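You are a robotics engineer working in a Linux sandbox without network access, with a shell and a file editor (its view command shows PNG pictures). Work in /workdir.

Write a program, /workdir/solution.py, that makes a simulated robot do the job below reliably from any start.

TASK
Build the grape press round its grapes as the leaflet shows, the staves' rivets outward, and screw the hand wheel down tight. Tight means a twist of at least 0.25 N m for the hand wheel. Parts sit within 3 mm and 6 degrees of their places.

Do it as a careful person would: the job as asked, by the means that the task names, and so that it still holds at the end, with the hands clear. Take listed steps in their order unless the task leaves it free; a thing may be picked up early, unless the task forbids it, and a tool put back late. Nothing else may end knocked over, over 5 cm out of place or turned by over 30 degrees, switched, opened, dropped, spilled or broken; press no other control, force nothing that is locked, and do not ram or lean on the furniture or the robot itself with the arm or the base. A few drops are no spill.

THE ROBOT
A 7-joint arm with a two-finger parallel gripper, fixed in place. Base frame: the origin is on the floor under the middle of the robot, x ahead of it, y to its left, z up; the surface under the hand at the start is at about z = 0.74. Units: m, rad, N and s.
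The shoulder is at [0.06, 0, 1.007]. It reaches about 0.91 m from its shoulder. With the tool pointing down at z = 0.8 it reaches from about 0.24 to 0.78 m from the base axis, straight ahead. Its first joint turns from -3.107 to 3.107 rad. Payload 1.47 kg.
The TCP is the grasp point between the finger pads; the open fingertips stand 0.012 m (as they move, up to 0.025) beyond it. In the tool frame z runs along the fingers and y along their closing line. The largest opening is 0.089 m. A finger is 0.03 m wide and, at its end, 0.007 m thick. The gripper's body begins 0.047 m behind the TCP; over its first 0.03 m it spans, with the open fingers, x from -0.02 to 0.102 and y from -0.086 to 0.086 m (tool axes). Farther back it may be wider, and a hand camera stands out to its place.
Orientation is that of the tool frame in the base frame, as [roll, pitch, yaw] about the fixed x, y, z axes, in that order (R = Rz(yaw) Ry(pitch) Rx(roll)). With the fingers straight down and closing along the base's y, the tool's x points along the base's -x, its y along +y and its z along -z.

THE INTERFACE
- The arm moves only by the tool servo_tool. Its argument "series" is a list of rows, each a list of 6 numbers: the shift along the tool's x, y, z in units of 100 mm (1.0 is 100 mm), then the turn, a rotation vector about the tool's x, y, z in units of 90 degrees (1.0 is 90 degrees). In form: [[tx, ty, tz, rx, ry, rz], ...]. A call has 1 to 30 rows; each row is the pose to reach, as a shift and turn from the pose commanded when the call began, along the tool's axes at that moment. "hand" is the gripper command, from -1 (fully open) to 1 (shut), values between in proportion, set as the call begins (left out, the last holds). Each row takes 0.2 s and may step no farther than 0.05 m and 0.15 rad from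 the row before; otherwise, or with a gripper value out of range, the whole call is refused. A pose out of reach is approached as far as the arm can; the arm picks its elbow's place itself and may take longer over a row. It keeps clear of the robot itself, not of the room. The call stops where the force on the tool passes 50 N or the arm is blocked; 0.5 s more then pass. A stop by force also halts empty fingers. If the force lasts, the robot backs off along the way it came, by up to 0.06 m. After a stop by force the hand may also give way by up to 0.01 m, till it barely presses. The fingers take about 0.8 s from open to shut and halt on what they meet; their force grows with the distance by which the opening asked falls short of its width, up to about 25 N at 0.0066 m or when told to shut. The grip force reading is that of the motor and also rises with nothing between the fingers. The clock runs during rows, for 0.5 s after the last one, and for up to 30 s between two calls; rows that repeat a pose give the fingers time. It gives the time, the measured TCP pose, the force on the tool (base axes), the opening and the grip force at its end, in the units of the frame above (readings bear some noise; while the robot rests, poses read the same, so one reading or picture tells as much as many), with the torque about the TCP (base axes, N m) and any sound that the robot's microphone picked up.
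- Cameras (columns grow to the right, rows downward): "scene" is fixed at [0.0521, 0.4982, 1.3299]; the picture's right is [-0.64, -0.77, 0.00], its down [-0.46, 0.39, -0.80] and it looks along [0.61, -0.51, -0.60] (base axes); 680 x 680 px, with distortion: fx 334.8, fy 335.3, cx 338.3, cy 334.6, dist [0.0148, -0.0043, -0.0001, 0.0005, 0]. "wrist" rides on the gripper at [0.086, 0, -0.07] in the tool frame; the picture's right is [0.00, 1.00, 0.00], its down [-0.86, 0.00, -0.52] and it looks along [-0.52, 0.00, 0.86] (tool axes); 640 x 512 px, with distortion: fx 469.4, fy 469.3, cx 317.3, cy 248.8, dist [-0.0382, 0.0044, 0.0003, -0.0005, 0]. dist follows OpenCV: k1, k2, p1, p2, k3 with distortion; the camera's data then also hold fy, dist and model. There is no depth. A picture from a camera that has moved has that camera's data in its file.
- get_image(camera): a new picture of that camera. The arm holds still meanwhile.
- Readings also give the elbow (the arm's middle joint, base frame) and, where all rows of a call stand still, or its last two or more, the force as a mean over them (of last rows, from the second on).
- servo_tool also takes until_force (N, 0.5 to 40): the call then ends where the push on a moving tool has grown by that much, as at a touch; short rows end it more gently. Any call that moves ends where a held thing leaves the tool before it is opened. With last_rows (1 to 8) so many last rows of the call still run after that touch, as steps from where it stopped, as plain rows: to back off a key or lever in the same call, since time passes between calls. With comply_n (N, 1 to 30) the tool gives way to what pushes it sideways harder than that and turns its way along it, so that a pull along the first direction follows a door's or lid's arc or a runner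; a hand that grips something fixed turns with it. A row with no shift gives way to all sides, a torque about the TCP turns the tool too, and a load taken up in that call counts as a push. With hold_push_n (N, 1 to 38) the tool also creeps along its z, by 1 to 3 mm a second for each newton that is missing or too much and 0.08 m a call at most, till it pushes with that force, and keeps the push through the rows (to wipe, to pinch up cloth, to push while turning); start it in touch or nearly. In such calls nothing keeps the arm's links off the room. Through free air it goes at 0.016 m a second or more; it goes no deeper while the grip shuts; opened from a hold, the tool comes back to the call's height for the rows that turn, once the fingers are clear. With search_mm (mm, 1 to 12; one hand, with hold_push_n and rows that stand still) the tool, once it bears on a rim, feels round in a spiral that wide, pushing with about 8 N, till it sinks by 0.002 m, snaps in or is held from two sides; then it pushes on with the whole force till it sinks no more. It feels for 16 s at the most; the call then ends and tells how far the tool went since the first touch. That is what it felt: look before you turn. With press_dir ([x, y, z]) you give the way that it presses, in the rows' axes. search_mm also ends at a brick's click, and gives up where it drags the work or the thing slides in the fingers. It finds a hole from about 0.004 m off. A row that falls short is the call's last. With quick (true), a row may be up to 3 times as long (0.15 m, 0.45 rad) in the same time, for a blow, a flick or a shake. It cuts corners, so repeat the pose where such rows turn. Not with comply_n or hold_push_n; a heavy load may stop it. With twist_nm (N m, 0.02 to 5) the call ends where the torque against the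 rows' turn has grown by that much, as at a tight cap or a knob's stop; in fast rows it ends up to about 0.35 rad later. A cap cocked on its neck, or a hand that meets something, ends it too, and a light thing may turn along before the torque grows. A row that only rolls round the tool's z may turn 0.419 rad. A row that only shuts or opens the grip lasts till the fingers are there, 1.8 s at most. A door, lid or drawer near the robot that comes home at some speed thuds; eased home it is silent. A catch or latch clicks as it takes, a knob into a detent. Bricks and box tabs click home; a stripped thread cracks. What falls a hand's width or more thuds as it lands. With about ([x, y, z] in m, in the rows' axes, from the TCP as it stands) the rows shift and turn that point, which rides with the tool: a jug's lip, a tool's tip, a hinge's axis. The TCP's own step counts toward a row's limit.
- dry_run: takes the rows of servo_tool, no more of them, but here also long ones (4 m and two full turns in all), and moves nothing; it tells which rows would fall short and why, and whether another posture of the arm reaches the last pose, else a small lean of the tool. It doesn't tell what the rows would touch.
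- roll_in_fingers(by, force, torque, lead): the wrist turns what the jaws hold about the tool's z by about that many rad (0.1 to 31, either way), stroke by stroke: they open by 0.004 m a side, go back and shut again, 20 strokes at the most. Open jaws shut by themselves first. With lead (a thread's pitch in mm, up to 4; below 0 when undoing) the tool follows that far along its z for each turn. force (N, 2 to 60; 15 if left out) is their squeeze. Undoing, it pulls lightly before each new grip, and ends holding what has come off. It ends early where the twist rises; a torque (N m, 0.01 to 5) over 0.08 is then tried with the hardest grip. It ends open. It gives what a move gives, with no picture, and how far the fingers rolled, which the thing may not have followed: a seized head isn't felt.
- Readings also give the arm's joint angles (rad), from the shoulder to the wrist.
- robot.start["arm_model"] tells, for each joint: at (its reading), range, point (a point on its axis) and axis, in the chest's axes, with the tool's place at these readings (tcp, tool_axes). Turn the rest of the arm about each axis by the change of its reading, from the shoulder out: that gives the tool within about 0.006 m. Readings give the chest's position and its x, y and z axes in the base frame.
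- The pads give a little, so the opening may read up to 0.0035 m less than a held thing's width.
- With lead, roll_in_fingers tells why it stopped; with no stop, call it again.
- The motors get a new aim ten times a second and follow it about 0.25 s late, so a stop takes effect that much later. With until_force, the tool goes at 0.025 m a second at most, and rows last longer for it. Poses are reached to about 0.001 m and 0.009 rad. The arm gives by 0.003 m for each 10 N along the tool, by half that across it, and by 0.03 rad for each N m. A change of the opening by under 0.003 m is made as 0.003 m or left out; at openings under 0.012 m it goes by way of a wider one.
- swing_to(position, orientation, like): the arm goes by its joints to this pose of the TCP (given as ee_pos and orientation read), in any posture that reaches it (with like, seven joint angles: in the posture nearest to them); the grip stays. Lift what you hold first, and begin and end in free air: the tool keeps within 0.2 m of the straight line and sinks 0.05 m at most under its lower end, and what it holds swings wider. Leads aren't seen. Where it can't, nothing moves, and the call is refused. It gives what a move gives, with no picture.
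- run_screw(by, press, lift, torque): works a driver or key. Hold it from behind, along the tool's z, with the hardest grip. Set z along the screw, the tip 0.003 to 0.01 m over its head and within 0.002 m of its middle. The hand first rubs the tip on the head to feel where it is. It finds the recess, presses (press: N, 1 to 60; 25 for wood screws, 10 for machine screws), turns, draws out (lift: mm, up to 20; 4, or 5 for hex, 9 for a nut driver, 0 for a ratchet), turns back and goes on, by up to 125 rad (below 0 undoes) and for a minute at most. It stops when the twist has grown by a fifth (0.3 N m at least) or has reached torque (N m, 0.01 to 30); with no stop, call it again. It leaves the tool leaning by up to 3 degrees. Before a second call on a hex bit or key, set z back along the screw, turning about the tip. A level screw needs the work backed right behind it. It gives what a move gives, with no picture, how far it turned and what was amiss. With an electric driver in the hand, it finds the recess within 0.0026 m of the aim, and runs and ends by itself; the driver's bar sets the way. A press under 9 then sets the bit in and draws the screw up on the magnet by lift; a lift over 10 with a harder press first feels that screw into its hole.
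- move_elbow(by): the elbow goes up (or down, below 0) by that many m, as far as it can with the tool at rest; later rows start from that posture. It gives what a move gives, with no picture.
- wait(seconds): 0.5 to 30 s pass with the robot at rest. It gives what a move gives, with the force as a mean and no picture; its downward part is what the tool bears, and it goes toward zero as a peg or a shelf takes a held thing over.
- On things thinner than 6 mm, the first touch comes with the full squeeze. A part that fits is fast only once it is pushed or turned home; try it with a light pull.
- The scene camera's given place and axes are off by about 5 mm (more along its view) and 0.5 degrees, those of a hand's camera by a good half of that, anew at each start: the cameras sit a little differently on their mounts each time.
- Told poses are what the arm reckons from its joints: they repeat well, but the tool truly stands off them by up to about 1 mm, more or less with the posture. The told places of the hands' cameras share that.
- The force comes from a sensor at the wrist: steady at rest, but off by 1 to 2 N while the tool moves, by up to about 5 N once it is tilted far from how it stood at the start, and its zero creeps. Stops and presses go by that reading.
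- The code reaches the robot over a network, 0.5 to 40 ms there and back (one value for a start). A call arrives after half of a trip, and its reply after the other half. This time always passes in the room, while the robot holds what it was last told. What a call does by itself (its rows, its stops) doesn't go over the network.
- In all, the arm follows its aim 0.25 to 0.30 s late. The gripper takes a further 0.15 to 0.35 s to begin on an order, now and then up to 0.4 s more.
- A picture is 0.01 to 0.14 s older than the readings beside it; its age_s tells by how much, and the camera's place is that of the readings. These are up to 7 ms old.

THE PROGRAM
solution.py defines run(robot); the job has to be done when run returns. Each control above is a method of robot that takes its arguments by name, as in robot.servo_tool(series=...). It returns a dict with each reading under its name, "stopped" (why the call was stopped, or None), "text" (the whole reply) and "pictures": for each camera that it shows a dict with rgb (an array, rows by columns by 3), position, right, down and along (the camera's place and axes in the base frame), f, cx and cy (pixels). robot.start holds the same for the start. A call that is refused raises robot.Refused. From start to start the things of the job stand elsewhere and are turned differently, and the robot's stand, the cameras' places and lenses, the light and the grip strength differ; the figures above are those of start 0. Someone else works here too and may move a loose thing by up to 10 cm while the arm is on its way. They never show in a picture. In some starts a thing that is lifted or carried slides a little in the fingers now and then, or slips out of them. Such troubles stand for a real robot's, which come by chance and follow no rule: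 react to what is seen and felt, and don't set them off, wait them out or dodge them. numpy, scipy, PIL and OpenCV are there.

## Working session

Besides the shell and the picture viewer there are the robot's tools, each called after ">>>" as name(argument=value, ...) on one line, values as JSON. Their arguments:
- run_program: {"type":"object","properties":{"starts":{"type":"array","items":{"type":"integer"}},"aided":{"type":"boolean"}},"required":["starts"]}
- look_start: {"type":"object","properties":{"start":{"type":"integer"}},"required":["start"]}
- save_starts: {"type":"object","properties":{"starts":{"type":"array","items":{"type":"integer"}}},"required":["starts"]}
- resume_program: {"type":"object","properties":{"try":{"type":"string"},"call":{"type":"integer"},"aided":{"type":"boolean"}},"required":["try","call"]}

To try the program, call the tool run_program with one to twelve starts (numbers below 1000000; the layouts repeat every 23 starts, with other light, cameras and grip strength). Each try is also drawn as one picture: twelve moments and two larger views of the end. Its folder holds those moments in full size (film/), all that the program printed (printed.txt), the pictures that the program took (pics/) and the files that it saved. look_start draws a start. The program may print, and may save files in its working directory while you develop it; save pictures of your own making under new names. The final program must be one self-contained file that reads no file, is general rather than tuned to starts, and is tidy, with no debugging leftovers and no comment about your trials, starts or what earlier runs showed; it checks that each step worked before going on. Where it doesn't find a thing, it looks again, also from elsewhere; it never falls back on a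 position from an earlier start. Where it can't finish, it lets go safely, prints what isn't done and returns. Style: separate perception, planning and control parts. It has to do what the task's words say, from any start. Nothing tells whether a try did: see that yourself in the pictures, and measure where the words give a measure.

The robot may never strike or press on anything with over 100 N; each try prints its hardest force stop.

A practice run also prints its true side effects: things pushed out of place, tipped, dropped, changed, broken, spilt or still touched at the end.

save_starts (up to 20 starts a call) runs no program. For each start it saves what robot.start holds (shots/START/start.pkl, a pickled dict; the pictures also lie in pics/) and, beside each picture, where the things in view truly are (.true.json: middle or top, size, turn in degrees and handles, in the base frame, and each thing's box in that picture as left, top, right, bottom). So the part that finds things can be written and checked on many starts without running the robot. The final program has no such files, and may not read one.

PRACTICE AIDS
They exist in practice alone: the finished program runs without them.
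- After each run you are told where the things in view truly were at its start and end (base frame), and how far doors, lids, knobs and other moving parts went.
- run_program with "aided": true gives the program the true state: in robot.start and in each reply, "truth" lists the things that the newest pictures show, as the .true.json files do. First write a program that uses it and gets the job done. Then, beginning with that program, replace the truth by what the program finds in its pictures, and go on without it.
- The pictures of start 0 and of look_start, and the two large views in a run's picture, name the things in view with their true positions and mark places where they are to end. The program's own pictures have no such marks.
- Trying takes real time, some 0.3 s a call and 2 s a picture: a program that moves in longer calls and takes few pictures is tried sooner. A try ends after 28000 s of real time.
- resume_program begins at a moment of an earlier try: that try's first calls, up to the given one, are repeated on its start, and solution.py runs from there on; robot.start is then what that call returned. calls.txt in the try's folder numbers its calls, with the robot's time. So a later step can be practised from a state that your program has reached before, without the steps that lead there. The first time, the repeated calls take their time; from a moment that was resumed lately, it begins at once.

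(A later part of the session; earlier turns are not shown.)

View /workdir/v/a.png

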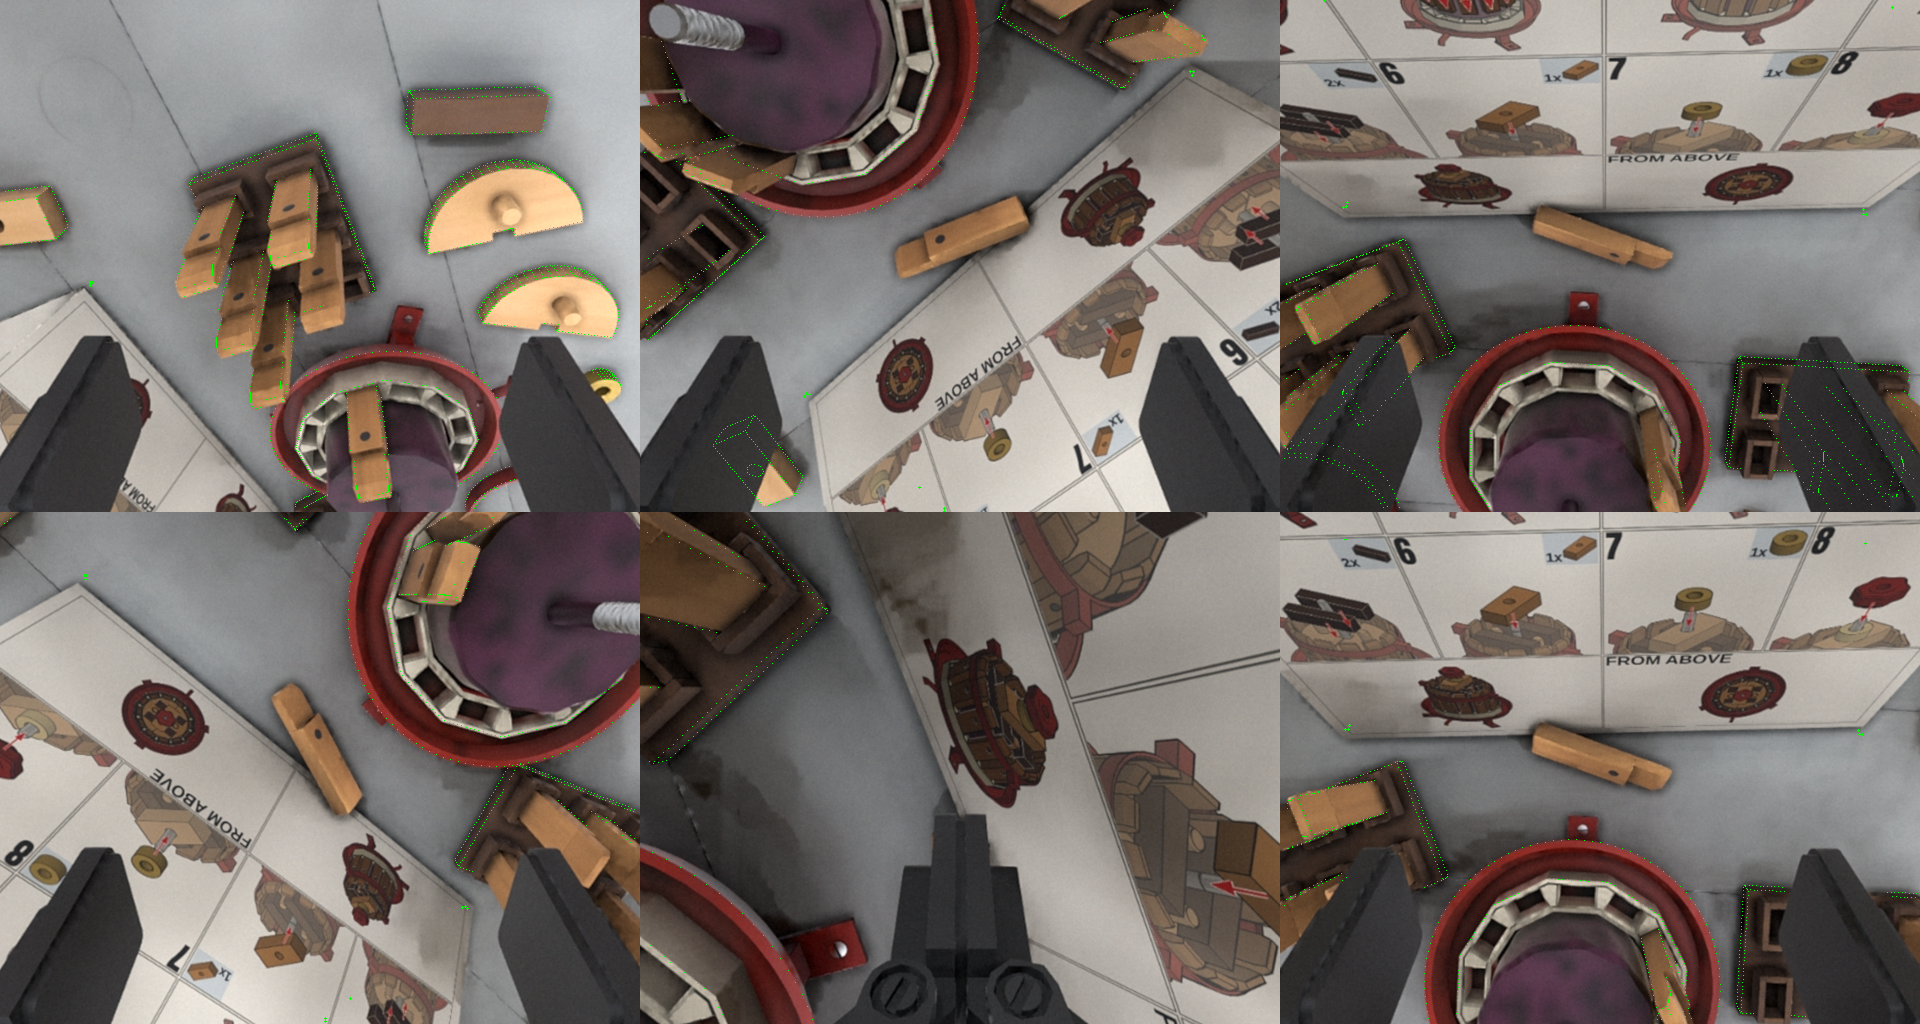

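```bash
cd /workdir && wc -l src/*.py && cat build.sh
```

```text
   230 src/a_geometry.py
   315 src/b_parts.py
   564 src/c_perception.py
   119 src/d_kinematics.py
   480 src/e_planning.py
   122 src/f_control.py
   267 src/g_scout.py
   300 src/h_job.py
  2397 total
#!/bin/bash
cd /workdir; cat src/[a-h]_*.py > final.py
if [ "$1" = final ]; then cp final.py solution.py; else cat final.py dbg.py $1 > solution.py; fi
python3 -m py_compile solution.py && wc -l final.py
```

```bash
cd /workdir && cat src/a_geometry.py src/b_parts.py
```

```text
"""Builds the grape press: staves, hoop, half plates, blocks, washer and hand wheel."""
from contextlib import contextmanager
from dataclasses import dataclass, replace
from functools import cached_property, lru_cache
from itertools import chain, islice, product

import cv2
import numpy as np
from scipy import ndimage
from scipy.spatial import ConvexHull
from scipy.spatial.transform import Rotation

MM = 0.001
X, Y, UP = np.eye(3)


# ======================================================================================
# Geometry
# ======================================================================================

def turn(vector):
    return Rotation.from_rotvec(vector).as_matrix()


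def turn_vector(matrix):
    return Rotation.from_matrix(matrix).as_rotvec()


def wrap(angle, period=2 * np.pi):
    return (angle + period / 2) % period - period / 2


def heading(angle):
    return np.array([np.cos(angle), np.sin(angle), 0.0])


def unit(vectors):
    return vectors / np.maximum(np.linalg.norm(vectors, axis=-1, keepdims=True), 1e-12)


class Pose:
    """A rigid transform: axes R (as columns) and origin p."""

    def __init__(self, p=(0, 0, 0), R=None):
        self.p = np.array(p, float)
        self.R = np.eye(3) if R is None else np.array(R, float)

    @staticmethod
    def flat(x, y, z, yaw=0.0):
        return Pose((x, y, z), turn(UP * yaw))

    @staticmethod
    def twist(six):
        return Pose(six[:3], turn(six[3:]))

    def __mul__(self, other):
        return Pose(self.R @ other.p + self.p, self.R @ other.R)

    def __call__(self, points):
        return np.asarray(points, float) @ self.R.T + self.p

    def inverse(self):
        return Pose(-self.R.T @ self.p, self.R.T)

    def shifted(self, shift):
        return Pose(self.p + shift, self.R)

    def raised(self, height):
        return self.shifted(UP * height)

    @property
    def yaw(self):
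        return float(np.arctan2(self.R[1, 0], self.R[0, 0]))

    @property
    def tilt(self):
        return float(np.arccos(min(1.0, abs(self.R[2, 2]))))


def nudged(pose, pivot, six):
    """The pose, shifted and turned about a pivot along the axes of the outer frame."""
    return Pose(pivot) * Pose.twist(six) * Pose(-pivot) * pose


def between(start, goal, share):
    return Pose(start.p + (goal.p - start.p) * share,
                turn(turn_vector(goal.R @ start.R.T) * share) @ start.R)


def near(pose, other, distance, angle):
    return (np.linalg.norm(pose.p - other.p) < distance
            and np.linalg.norm(turn_vector(pose.R @ other.R.T)) < angle)


def circle(radius, count=36, centre=(0, 0), phase=0.0):
    angles = phase + np.arange(count) * 2 * np.pi / count
    return np.column_stack([np.cos(angles), np.sin(angles)]) * radius + centre


def rectangle(x0, x1, y0, y1):
    return np.array([[x0, y0], [x1, y0], [x1, y1], [x0, y1]], float)


def turned(outline, angle):
    return outline @ turn(UP * angle)[:2, :2].T


def level(outline, z):
    return np.column_stack([outline, np.full(len(outline), z)])


class Solid:
    """A convex body, given by its corners."""

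    def __init__(self, corners, colour=None):
        hull = ConvexHull(corners)
        _, first = np.unique(hull.equations.round(5), axis=0, return_index=True)
        self.corners = np.asarray(corners, float)[hull.vertices]
        self.planes = hull.equations[first]
        self.colour = colour

    def distance(self, points):
        """Distance to the farthest face plane; negative inside."""
        return (self.planes[:, :3] @ np.atleast_2d(points).T + self.planes[:, 3:]).max(axis=0)

    def hides(self, points, eye, margin):
        """Whether the sight lines from eye to points cross the body, grown by margin."""
        at_eye = self.planes[:, :3] @ eye + self.planes[:, 3] - margin
        slope = (points - eye) @ self.planes[:, :3].T
        crossing = -at_eye / np.where(np.abs(slope) < 1e-12, 1e-12, slope)
        enter = np.where(slope < 0, crossing, 0.0).max(axis=1)
        leave = np.where(slope >= 0, crossing, 1.0).min(axis=1)
        return enter < np.minimum(leave, 1.0)


class Shape:
    """A thing in its own frame: coloured convex bodies, and points along its edges.

    Its measures are given in millimetres and kept in metres. What is added takes the colour
    that is set at the time, and covers what was added before when seen from above."""

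    def __init__(self, colour=None):
        self.colour = colour
        self.solids = []
        self.edges = np.zeros((0, 4, 3))      # point, direction, normals of the two faces
        self.edge_colours = np.zeros(0, object)

    def add_edge(self, a, b, normal_a, normal_b, spacing=3):
        a, b = np.array(a) * MM, np.array(b) * MM
        count = max(1, int(np.linalg.norm(b - a) / (spacing * MM)))
        rows = [[a + (b - a) * (k + 0.5) / count, unit(b - a), normal_a, normal_b]
                for k in range(count)]
        self.edges = np.concatenate([self.edges, np.array(rows, float)])
        self.edge_colours = np.append(self.edge_colours, [self.colour] * count)

    def add_rim(self, outline, z, facing=1, spacing=3):
        """The edge of a level face; the outline runs anticlockwise round the material."""
        for a, b in zip(outline, np.roll(outline, -1, axis=0)):
            self.add_edge([*a, z], [*b, z], UP * facing, unit(np.cross([*(b - a), 0], UP)), spacing)

    def add_walls(self, outline, z0, z1):
        """The two rims of an upright wall and the edges between them."""
        self.add_rim(outline, z1)
        self.add_rim(outline, z0, facing=-1)
        steps = np.roll(outline, -1, axis=0) - outline
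        normals = unit(np.column_stack([steps[:, 1], -steps[:, 0], np.zeros(len(steps))]))
        for k, corner in enumerate(outline):
            if np.cross(normals[k - 1], normals[k])[2] > 0:
                self.add_edge([*corner, z0], [*corner, z1], normals[k - 1], normals[k])

    def add_hull(self, *corners):
        self.solids.append(Solid(np.vstack(corners) * MM, self.colour))

    def add_body(self, outline, z0, z1):
        self.add_hull(level(outline, z0), level(outline, z1))

    def add_prism(self, outline, z0, z1):
        self.add_body(outline, z0, z1)
        self.add_walls(outline, z0, z1)

    def add_shape(self, other, pose):
        edges = other.edges @ pose.R.T
        edges[:, 0] += pose.p
        self.edges = np.concatenate([self.edges, edges])
        self.edge_colours = np.append(self.edge_colours, other.edge_colours)
        self.solids += [Solid(pose(solid.corners), solid.colour) for solid in other.solids]

    @cached_property
    def corners(self):
        return np.vstack([solid.corners for solid in self.solids])

    @cached_property
    def middle(self):
        return (self.corners.min(axis=0) + self.corners.max(axis=0)) / 2

    @cached_property
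    def half_size(self):
        return np.ptp(self.corners, axis=0) / 2

    @cached_property
    def radius(self):
        return float(np.linalg.norm(self.corners - self.middle, axis=1).max())

    def solids_in(self, colours):
        return [solid for solid in self.solids if not (colours and solid.colour) or solid.colour in colours]

    @lru_cache(maxsize=None)
    def surface(self, spacing, colours=None):
        """Points all over the faces of the bodies, or of those that may have these colours."""
        points, solids = [np.zeros((0, 3))], self.solids_in(colours)
        for solid in solids:
            for a, b, c in solid.corners[ConvexHull(solid.corners).simplices]:
                count = int(np.linalg.norm([b - a, c - b, a - c], axis=1).max() / spacing) + 1
                u, v = np.array(np.triu_indices(count + 1))[..., None] / count
                points.append(a + u * (b - a) + (1 - v) * (c - a))
        points = np.vstack(points)
        _, first = np.unique(np.round(points / spacing), axis=0, return_index=True)
        return np.vstack([solid.corners for solid in solids] + [points[first]])

    @cached_property
    def core(self):
        """Points spread through the inside."""
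        points = self.middle + self.half_size * np.random.default_rng(0).uniform(-1, 1, (20000, 3))
        return points[self.distance(points) < -1.2 * MM][:240]

    def hides(self, points, eye, margin):
        return np.any([solid.hides(points, eye, margin) for solid in self.solids], axis=0)

    def distance(self, points):
        return np.min([solid.distance(points) for solid in self.solids], axis=0)


# ======================================================================================
# The parts, their places in the leaflet, and the gripper
# ======================================================================================

TABLE = 0.74
FULL_OPENING = 88.7 * MM
SOCKETS = [Pose((*heading(k * np.pi / 6)[:2] * 69 * MM, 36 * MM), turn(UP * k * np.pi / 6))
           for k in range(12)]
RACK_SLOTS = tuple(Pose((x * MM, y * MM, 12 * MM)) for y in (-29, 29) for x in (-50, 0, 50))


def press_shape():
    """The base with its grapes; the spout points along -x."""
    shape = Shape("red")
    for angle in (0, 2 * np.pi / 3, -2 * np.pi / 3):
        shape.add_body(turned(rectangle(85, 118, -12, 12), angle), 0, 5)
    shape.add_body(rectangle(-135, -100, -5, 5), 20, 35)
    shape.add_hull(level(circle(95), 20), level(circle(108), 40), level(circle(108), 50.6))
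    shape.add_rim(circle(108.1, 120), 50.6)
    shape.colour = "ivory"
    ring = circle(81 / np.cos(np.pi / 12), 12, phase=np.pi / 12)
    shape.add_body(ring, 40, 58.8)
    shape.add_rim(ring, 58.8)
    shape.colour = "purple"
    shape.add_body(circle(55, 18), 58.8, 105.5)
    shape.colour = "steel"
    shape.add_body(circle(6, 12), 105.5, 198)
    return shape


def stave_shape():
    """The rivet is on the +x side, under the shoulder."""
    shape = Shape("oak")
    body, neck = rectangle(-7, 7, -13, 13), rectangle(-7, 2.5, -11.5, 11.5)
    top = rectangle(-7, -1.5, -11, 11)
    shape.add_body(body, 0, 80)
    shape.add_hull(level(neck, 78), level(neck, 101), level(top, 110))
    shape.add_rim(body, 0, facing=-1, spacing=1.5)
    shape.add_rim(top, 110, spacing=3)
    for side in (-1, 1):
        flank = np.array([0, side, 0])
        for x, y, z0, z1 in ((-7, 13, 0, 80), (7, 13, 0, 80), (-7, 11.5, 81, 110), (2.5, 11.5, 81, 101)):
            shape.add_edge((x, y * side, z0), (x, y * side, z1), X * np.sign(x), flank, spacing=5)
        shape.add_edge((2.5, 11.5 * side, 101), (-1.5, 11 * side, 110), (0.91, -2 * side, 0.41), flank, spacing=0.4)
    return shape


def rack_shape(slots=()):
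    """A rack with staves in the given slots."""
    shape = Shape("dark wood")
    shape.add_prism(rectangle(-71, 71, -51, 51), 0, 12)
    for slot in RACK_SLOTS:
        shape.add_body(rectangle(-12.5, 12.5, -18.5, 18.5) + slot.p[:2] / MM, 12, 27)
    for slot in slots:
        shape.add_shape(STAVE.shape, slot)
    return shape


def on_board(outline, depth):
    """Points of the leaflet's board, which leans back along +x."""
    across, up = outline.T
    return np.column_stack([up * 0.5 + depth * 0.866, -across, up * 0.866 - depth * 0.5])


def leaflet_shape():
    shape, board = Shape(), rectangle(-210, 210, 0, 300)
    shape.add_body(rectangle(0, 190, -210, 210), 0, 4)
    shape.add_hull(on_board(board, 0), on_board(board, 4), on_board(board[2:], 4) * (1, 1, 0))
    return shape


def prints_shape():
    """The two lower rows of the leaflet's pictures."""
    shape = Shape("print")
    patches = [circle(28, 12, (x, 50)) for x in (-100, 100)]
    patches += [rectangle(x - 33, x + 33, 100, 127) for x in (-150, -50, 50, 150)]
    for patch in patches:
        shape.add_hull(on_board(patch, 0), on_board(patch, 1))
    return shape


def hoop_shape():
    """The lugs lie along x."""
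    shape = Shape("red")
    outer, inner = circle(77.7, 24), circle(73.7, 24)
    for k in range(24):
        shape.add_body(np.vstack([outer[[k - 1, k]], inner[[k - 1, k]]]), 0, 16)
    for z, facing in ((16, 1), (0, -1)):
        shape.add_rim(circle(77.5, 96), z, facing)
        shape.add_rim(circle(73.5, 96)[::-1], z, facing)
    for angle in (0, np.pi):
        shape.add_prism(turned(rectangle(76, 96, -7, 7), angle), 0, 16)
    return shape


def plate_shape():
    """The straight edge lies along y, the knob on +x."""
    shape = Shape("pale wood")
    angles = np.linspace(-1.55, 1.55, 31)
    bow = np.column_stack([np.cos(angles), np.sin(angles)]) * 59.5
    notch = np.array([[1.2, 8.4], [8.6, 8.4], [8.6, -8.4], [1.2, -8.4]])
    shape.add_body(np.vstack([bow[16:], notch[:2]])[2:], 0, 16)
    shape.add_body(np.vstack([bow[:15], notch[2:]])[np.r_[:13, 15, 16]], 0, 16)
    shape.add_body(np.vstack([bow[2:-2], notch[1:3]]), 0, 16)
    shape.add_walls(np.vstack([bow, notch]), 0, 16)
    shape.add_body(circle(8, 12, (32, 0)), 16, 37)
    return shape


def plain_shape(colour, outline, height, hole=0):
    shape = Shape(colour)
    shape.add_prism(outline, 0, height)
    if hole:
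        shape.add_rim(circle(hole, 16)[::-1], height)
        shape.add_rim(circle(hole, 16)[::-1], 0, facing=-1)
    return shape


def wheel_shape():
    """Six lobes round a hub."""
    shape = Shape("red")
    radii = 25.45 + 2 * np.cos(np.arange(48) * np.pi / 4)[:, None]
    side, top = circle(1, 48) * radii, circle(1, 48) * (radii - 1.75)
    bars = [np.r_[k - 2:k + 3, k + 22:k + 27] for k in (0, 8, 16)]
    for corners in bars + [np.arange(4, 48, 8)]:
        shape.add_hull(level(side[corners], 8.3), level(side[corners], 20.5), level(top[corners], 23))
    shape.add_body(circle(14, 12), 0, 24)
    shape.add_rim(side, 8.3, facing=-1)
    shape.add_rim(side, 20.5)
    shape.add_rim(top, 23)
    shape.add_rim(circle(6.3, 24)[::-1], 24)
    return shape


class Pinch:
    """Where the pads can take a part (millimetres): their lowest point and their closing line.

    The fingers come from the side of the part's axis `up`: to build the part in, to set it
    aside or to shove it."""

    def __init__(self, point, closing, width, up=UP, cost=0.0, skews=(0,),
                 uses=("build", "aside", "shove")):
        self.pose = Pose(np.array(point) * MM, np.column_stack([np.cross(closing, up), closing, up]))
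        self.width, self.cost, self.skews, self.uses = width * MM, cost, skews, uses


def round_pinches(point, width, count=12, **details):
    return [Pinch(point, heading(k * np.pi / count), width, **details) for k in range(count)]


class Kind:
    """A sort of thing. It is the same after each of `folds` turns about its z axis, and after
    each of `rolls` turns about its x axis. It may also be laid down with one of `ups` upward."""

    def __init__(self, name, shape, folds, pinches=(), rolls=1, ups=(), colours=None):
        self.name, self.shape, self.folds, self.pinches = name, shape, folds, pinches
        self.rolls, self.ups, self.colours = rolls, ups, colours or [shape.colour]

    def rolled(self, pose, turning):
        """The pose after a turn about the thing's own middle and axes."""
        return pose * nudged(Pose(), self.shape.middle, np.r_[0, 0, 0, turning])

    def right_side_up(self, pose):
        return max((self.rolled(pose, X * k * 2 * np.pi / self.rolls) for k in range(self.rolls)),
                   key=lambda same: same.R[2, 2])

    def settled(self, pose):
        """The nearest pose in which it rests flat on the table."""
        up = max((*pose.R.T, *-pose.R.T), key=lambda axis: axis[2])
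        pose = nudged(pose, pose(self.shape.middle), np.r_[0, 0, 0, np.cross(up, UP)])
        return pose.raised(TABLE - pose(self.shape.corners)[:, 2].min())

    def resting(self, up):
        """The pose in which it rests over the origin with that axis upward."""
        axes = turn(np.cross(up, UP) * np.pi / 2)
        height = ((self.shape.middle - self.shape.corners) @ up).max()
        return Pose(UP * height - axes @ self.shape.middle, axes)


SKEWS = (0, 0.35, -0.35, 0.7, -0.7)       # a block turns to the pads as they close

PRESS = Kind("press", press_shape(), 1, colours=["red", "purple"])
LEAFLET = Kind("leaflet", leaflet_shape(), 1)
PRINTS = Kind("leaflet's pictures", prints_shape(), 1)
RACK = Kind("rack", rack_shape(), 2)
STAVE = Kind("stave", stave_shape(), 1,
             [Pinch((-2.25, 0, 85), X, 9.5), Pinch((-2.25, 0, 91), X, 9.5, cost=0.6)]
             + [Pinch((0, 0, z), closing, width, up, cost=1.0, uses=["aside"])
                for closing, width in ((X, 14), (Y, 26))
                for z, up in ((62, UP), (35, UP), (48, -UP), (22, -UP))]
             + [Pinch(UP * z - up * depth, closing, width, up, cost=abs(z - 62) / 40, uses=["aside"])
                for z in (62, 48, 76, 30, 14)
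                for closing, width, depth, ups in ((Y, 26, 4.5, (X, -X)), (X, 14, 5, (Y, -Y)))
                for up in ups]
             + [Pinch(UP * 95 - up * depth, Y, 23, up, cost=1.5, uses=["aside"])
                for up, depth in ((X, 5.5), (-X, 4.5))],
             ups=(X, -X, Y, -Y))
HOOP = Kind("hoop", hoop_shape(), 2,
            [Pinch(heading(angle) * 74.7 + UP * 2.5, heading(angle), 5.5)
             for angle in np.radians([*range(30, 151, 15), *range(210, 331, 15)])]
            + [Pinch((x, 0, 3), Y, 14, uses=["shove"]) for x in (-94, 94)], rolls=2)
PLATE = Kind("half plate", plate_shape(), 1,
             round_pinches((32, 0, 19), 16) + round_pinches((32, 0, 24), 16, cost=0.5)
             + [Pinch(heading(angle) * 42 + UP * 8, UP, 16, heading(angle), cost=1.0, uses=["aside"])
                for angle in (0, 0.6, -0.6, 1.1, -1.1)]
             + [Pinch((18, y, 8), UP, 16, -X, cost=1.0, uses=["aside"]) for y in (-30, 30)],
             ups=(X, -X))
BLOCK = Kind("dark block", plain_shape("dark wood", rectangle(-44, 44, -12, 12), 24), 2,
             [Pinch((0, 0, 4), Y, 24, skews=SKEWS)]
             + [Pinch((x, 0, 12.3), Y, 24, cost=0.5) for x in (-28.3, 28.3)], rolls=4)
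BRIDGE = Kind("cross block", plain_shape("pale wood", rectangle(-42, 42, -18, 18), 22, 7.5), 2,
              [Pinch((0, 0, 4), Y, 36, skews=SKEWS)]
              + [Pinch((x, 0, 4), Y, 36, cost=1.0) for x in (-20, 20)], rolls=2)
WASHER = Kind("washer", plain_shape("brass", circle(17.2, 32), 15, 6.8), 24,
              round_pinches((0, 0, 3), 34), rolls=2)
WHEEL = Kind("hand wheel", wheel_shape(), 6,
             round_pinches((0, 0, 3), 52, count=36)
             + round_pinches((0, 0, 21), 54, count=3, up=-UP, uses=["aside"]),
             ups=tuple(heading((k + 0.5) * np.pi / 3) for k in range(6)))


@lru_cache(maxsize=None)
def stocked_rack(slots):
    return Kind("rack", rack_shape(slots), 1, colours=["dark wood", "oak"])


@dataclass
class Step:
    """A step of the leaflet: parts of one kind and their places in the press's frame."""
    kind: Kind
    places: list
    entry: float = 0.0        # height over its place at which the part meets what guides it
    drop: float = 0.0         # how far it may sink by itself once it is let go
    lean: float = 1.0         # how far the tool may lean as it sets the part
    tipped: bool = False      # whether its far end is set down first
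    lead_in: float = 0.0      # how far along its x it keeps aside as it enters
    slack: float = 2.2 * MM   # how far off its place it may be seen
    slide: float = 20 * MM    # how far it may have slid in the fingers
    spins: bool = False       # whether any turn about its axis will do


def on_axis(z, yaw=0.0, x=0):
    return Pose.flat(x * MM, 0, z * MM, yaw)


STEPS = [
    Step(STAVE, SOCKETS, entry=23 * MM, drop=12 * MM, lean=0.4, slack=5 * MM),
    Step(HOOP, [on_axis(116, np.pi / 2)], entry=30 * MM, drop=33 * MM, lean=0.25, slack=3.2 * MM,
         slide=5 * MM),
    Step(PLATE, [on_axis(105.5, side * np.pi / 2) for side in (1, -1)], entry=41 * MM,
         lead_in=-2 * MM, slack=2.8 * MM),
    Step(BLOCK, [on_axis(121.5, np.pi / 2, x) for x in (25, -25)], drop=15 * MM, lean=0.25,
         tipped=True),
    Step(BRIDGE, [on_axis(145.5)], entry=52.5 * MM, lean=0.55, slack=3.2 * MM),
    Step(WASHER, [on_axis(167.5)], entry=30.5 * MM, lean=0.55, slack=3.2 * MM, spins=True),
    Step(WHEEL, [on_axis(182.5)], entry=15.5 * MM, lean=0.01, slack=3.2 * MM, spins=True),
]


class Thing:
    """One thing in the room. A stave in its rack knows the rack and its slot there."""

    def __init__(self, kind, pose, rack=None, slot=None):
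        self.kind, self.pose, self.rack, self.slot = kind, pose, rack, slot
        self.place = None         # its place in the press, once it is there
        self.failed_holds = []

    @property
    def shape(self):
        return self.kind.shape

    @property
    def middle(self):
        return self.pose(self.shape.middle)


def fingertip(opening):
    """How far the fingertips stand beyond the TCP; the fingers swing on links."""
    return np.sqrt((55 * MM) ** 2 - (opening / 2 - 9 * MM) ** 2) - 30 * MM


@lru_cache(maxsize=None)
def finger_shape(opening_mm):
    """Both fingers in the tool frame."""
    shape, half, tip = Shape(), opening_mm / 2, fingertip(opening_mm * MM) / MM
    for side in (-1, 1):
        def section(thickness, z):
            return level(rectangle(-15, 15, side * half, side * (half + thickness)), z)
        shape.add_hull(section(7, tip), section(7, tip - 20))
        shape.add_hull(section(7, tip - 12), section(14, tip - 22), section(20, tip - 38),
                       section(20, tip - 61))
    return shape


@lru_cache(maxsize=None)
def gripper_points(opening_mm):
    """Points all over the fingers, their links, the body and the camera, in the tool frame."""
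    body, half, tip = Shape(), opening_mm / 2, fingertip(opening_mm * MM) / MM
    for side in (-1, 1):
        body.add_hull(level(rectangle(-15, 15, side * half, side * (half + 20)), tip - 38),
                      level(rectangle(-15, 15, side * half, side * (half + 42)), tip - 61),
                      level(rectangle(-15, 15, side * 10, side * max(half + 30, 48)), -77))
    body.add_body(rectangle(-20, 20, -45, 45), -77, -47)
    body.add_body(rectangle(20, 102, -25, 25), -100, -47)
    body.add_body(rectangle(-42, 42, -55, 55), -150, -77)
    return np.vstack([finger_shape(opening_mm).surface(3 * MM), body.surface(8 * MM)])


@lru_cache(maxsize=500)
def bounds(shape, pose):
    """The lower and upper corners of an upright box round the shape."""
    corners = pose(shape.corners)
    return corners.min(axis=0), corners.max(axis=0)
```

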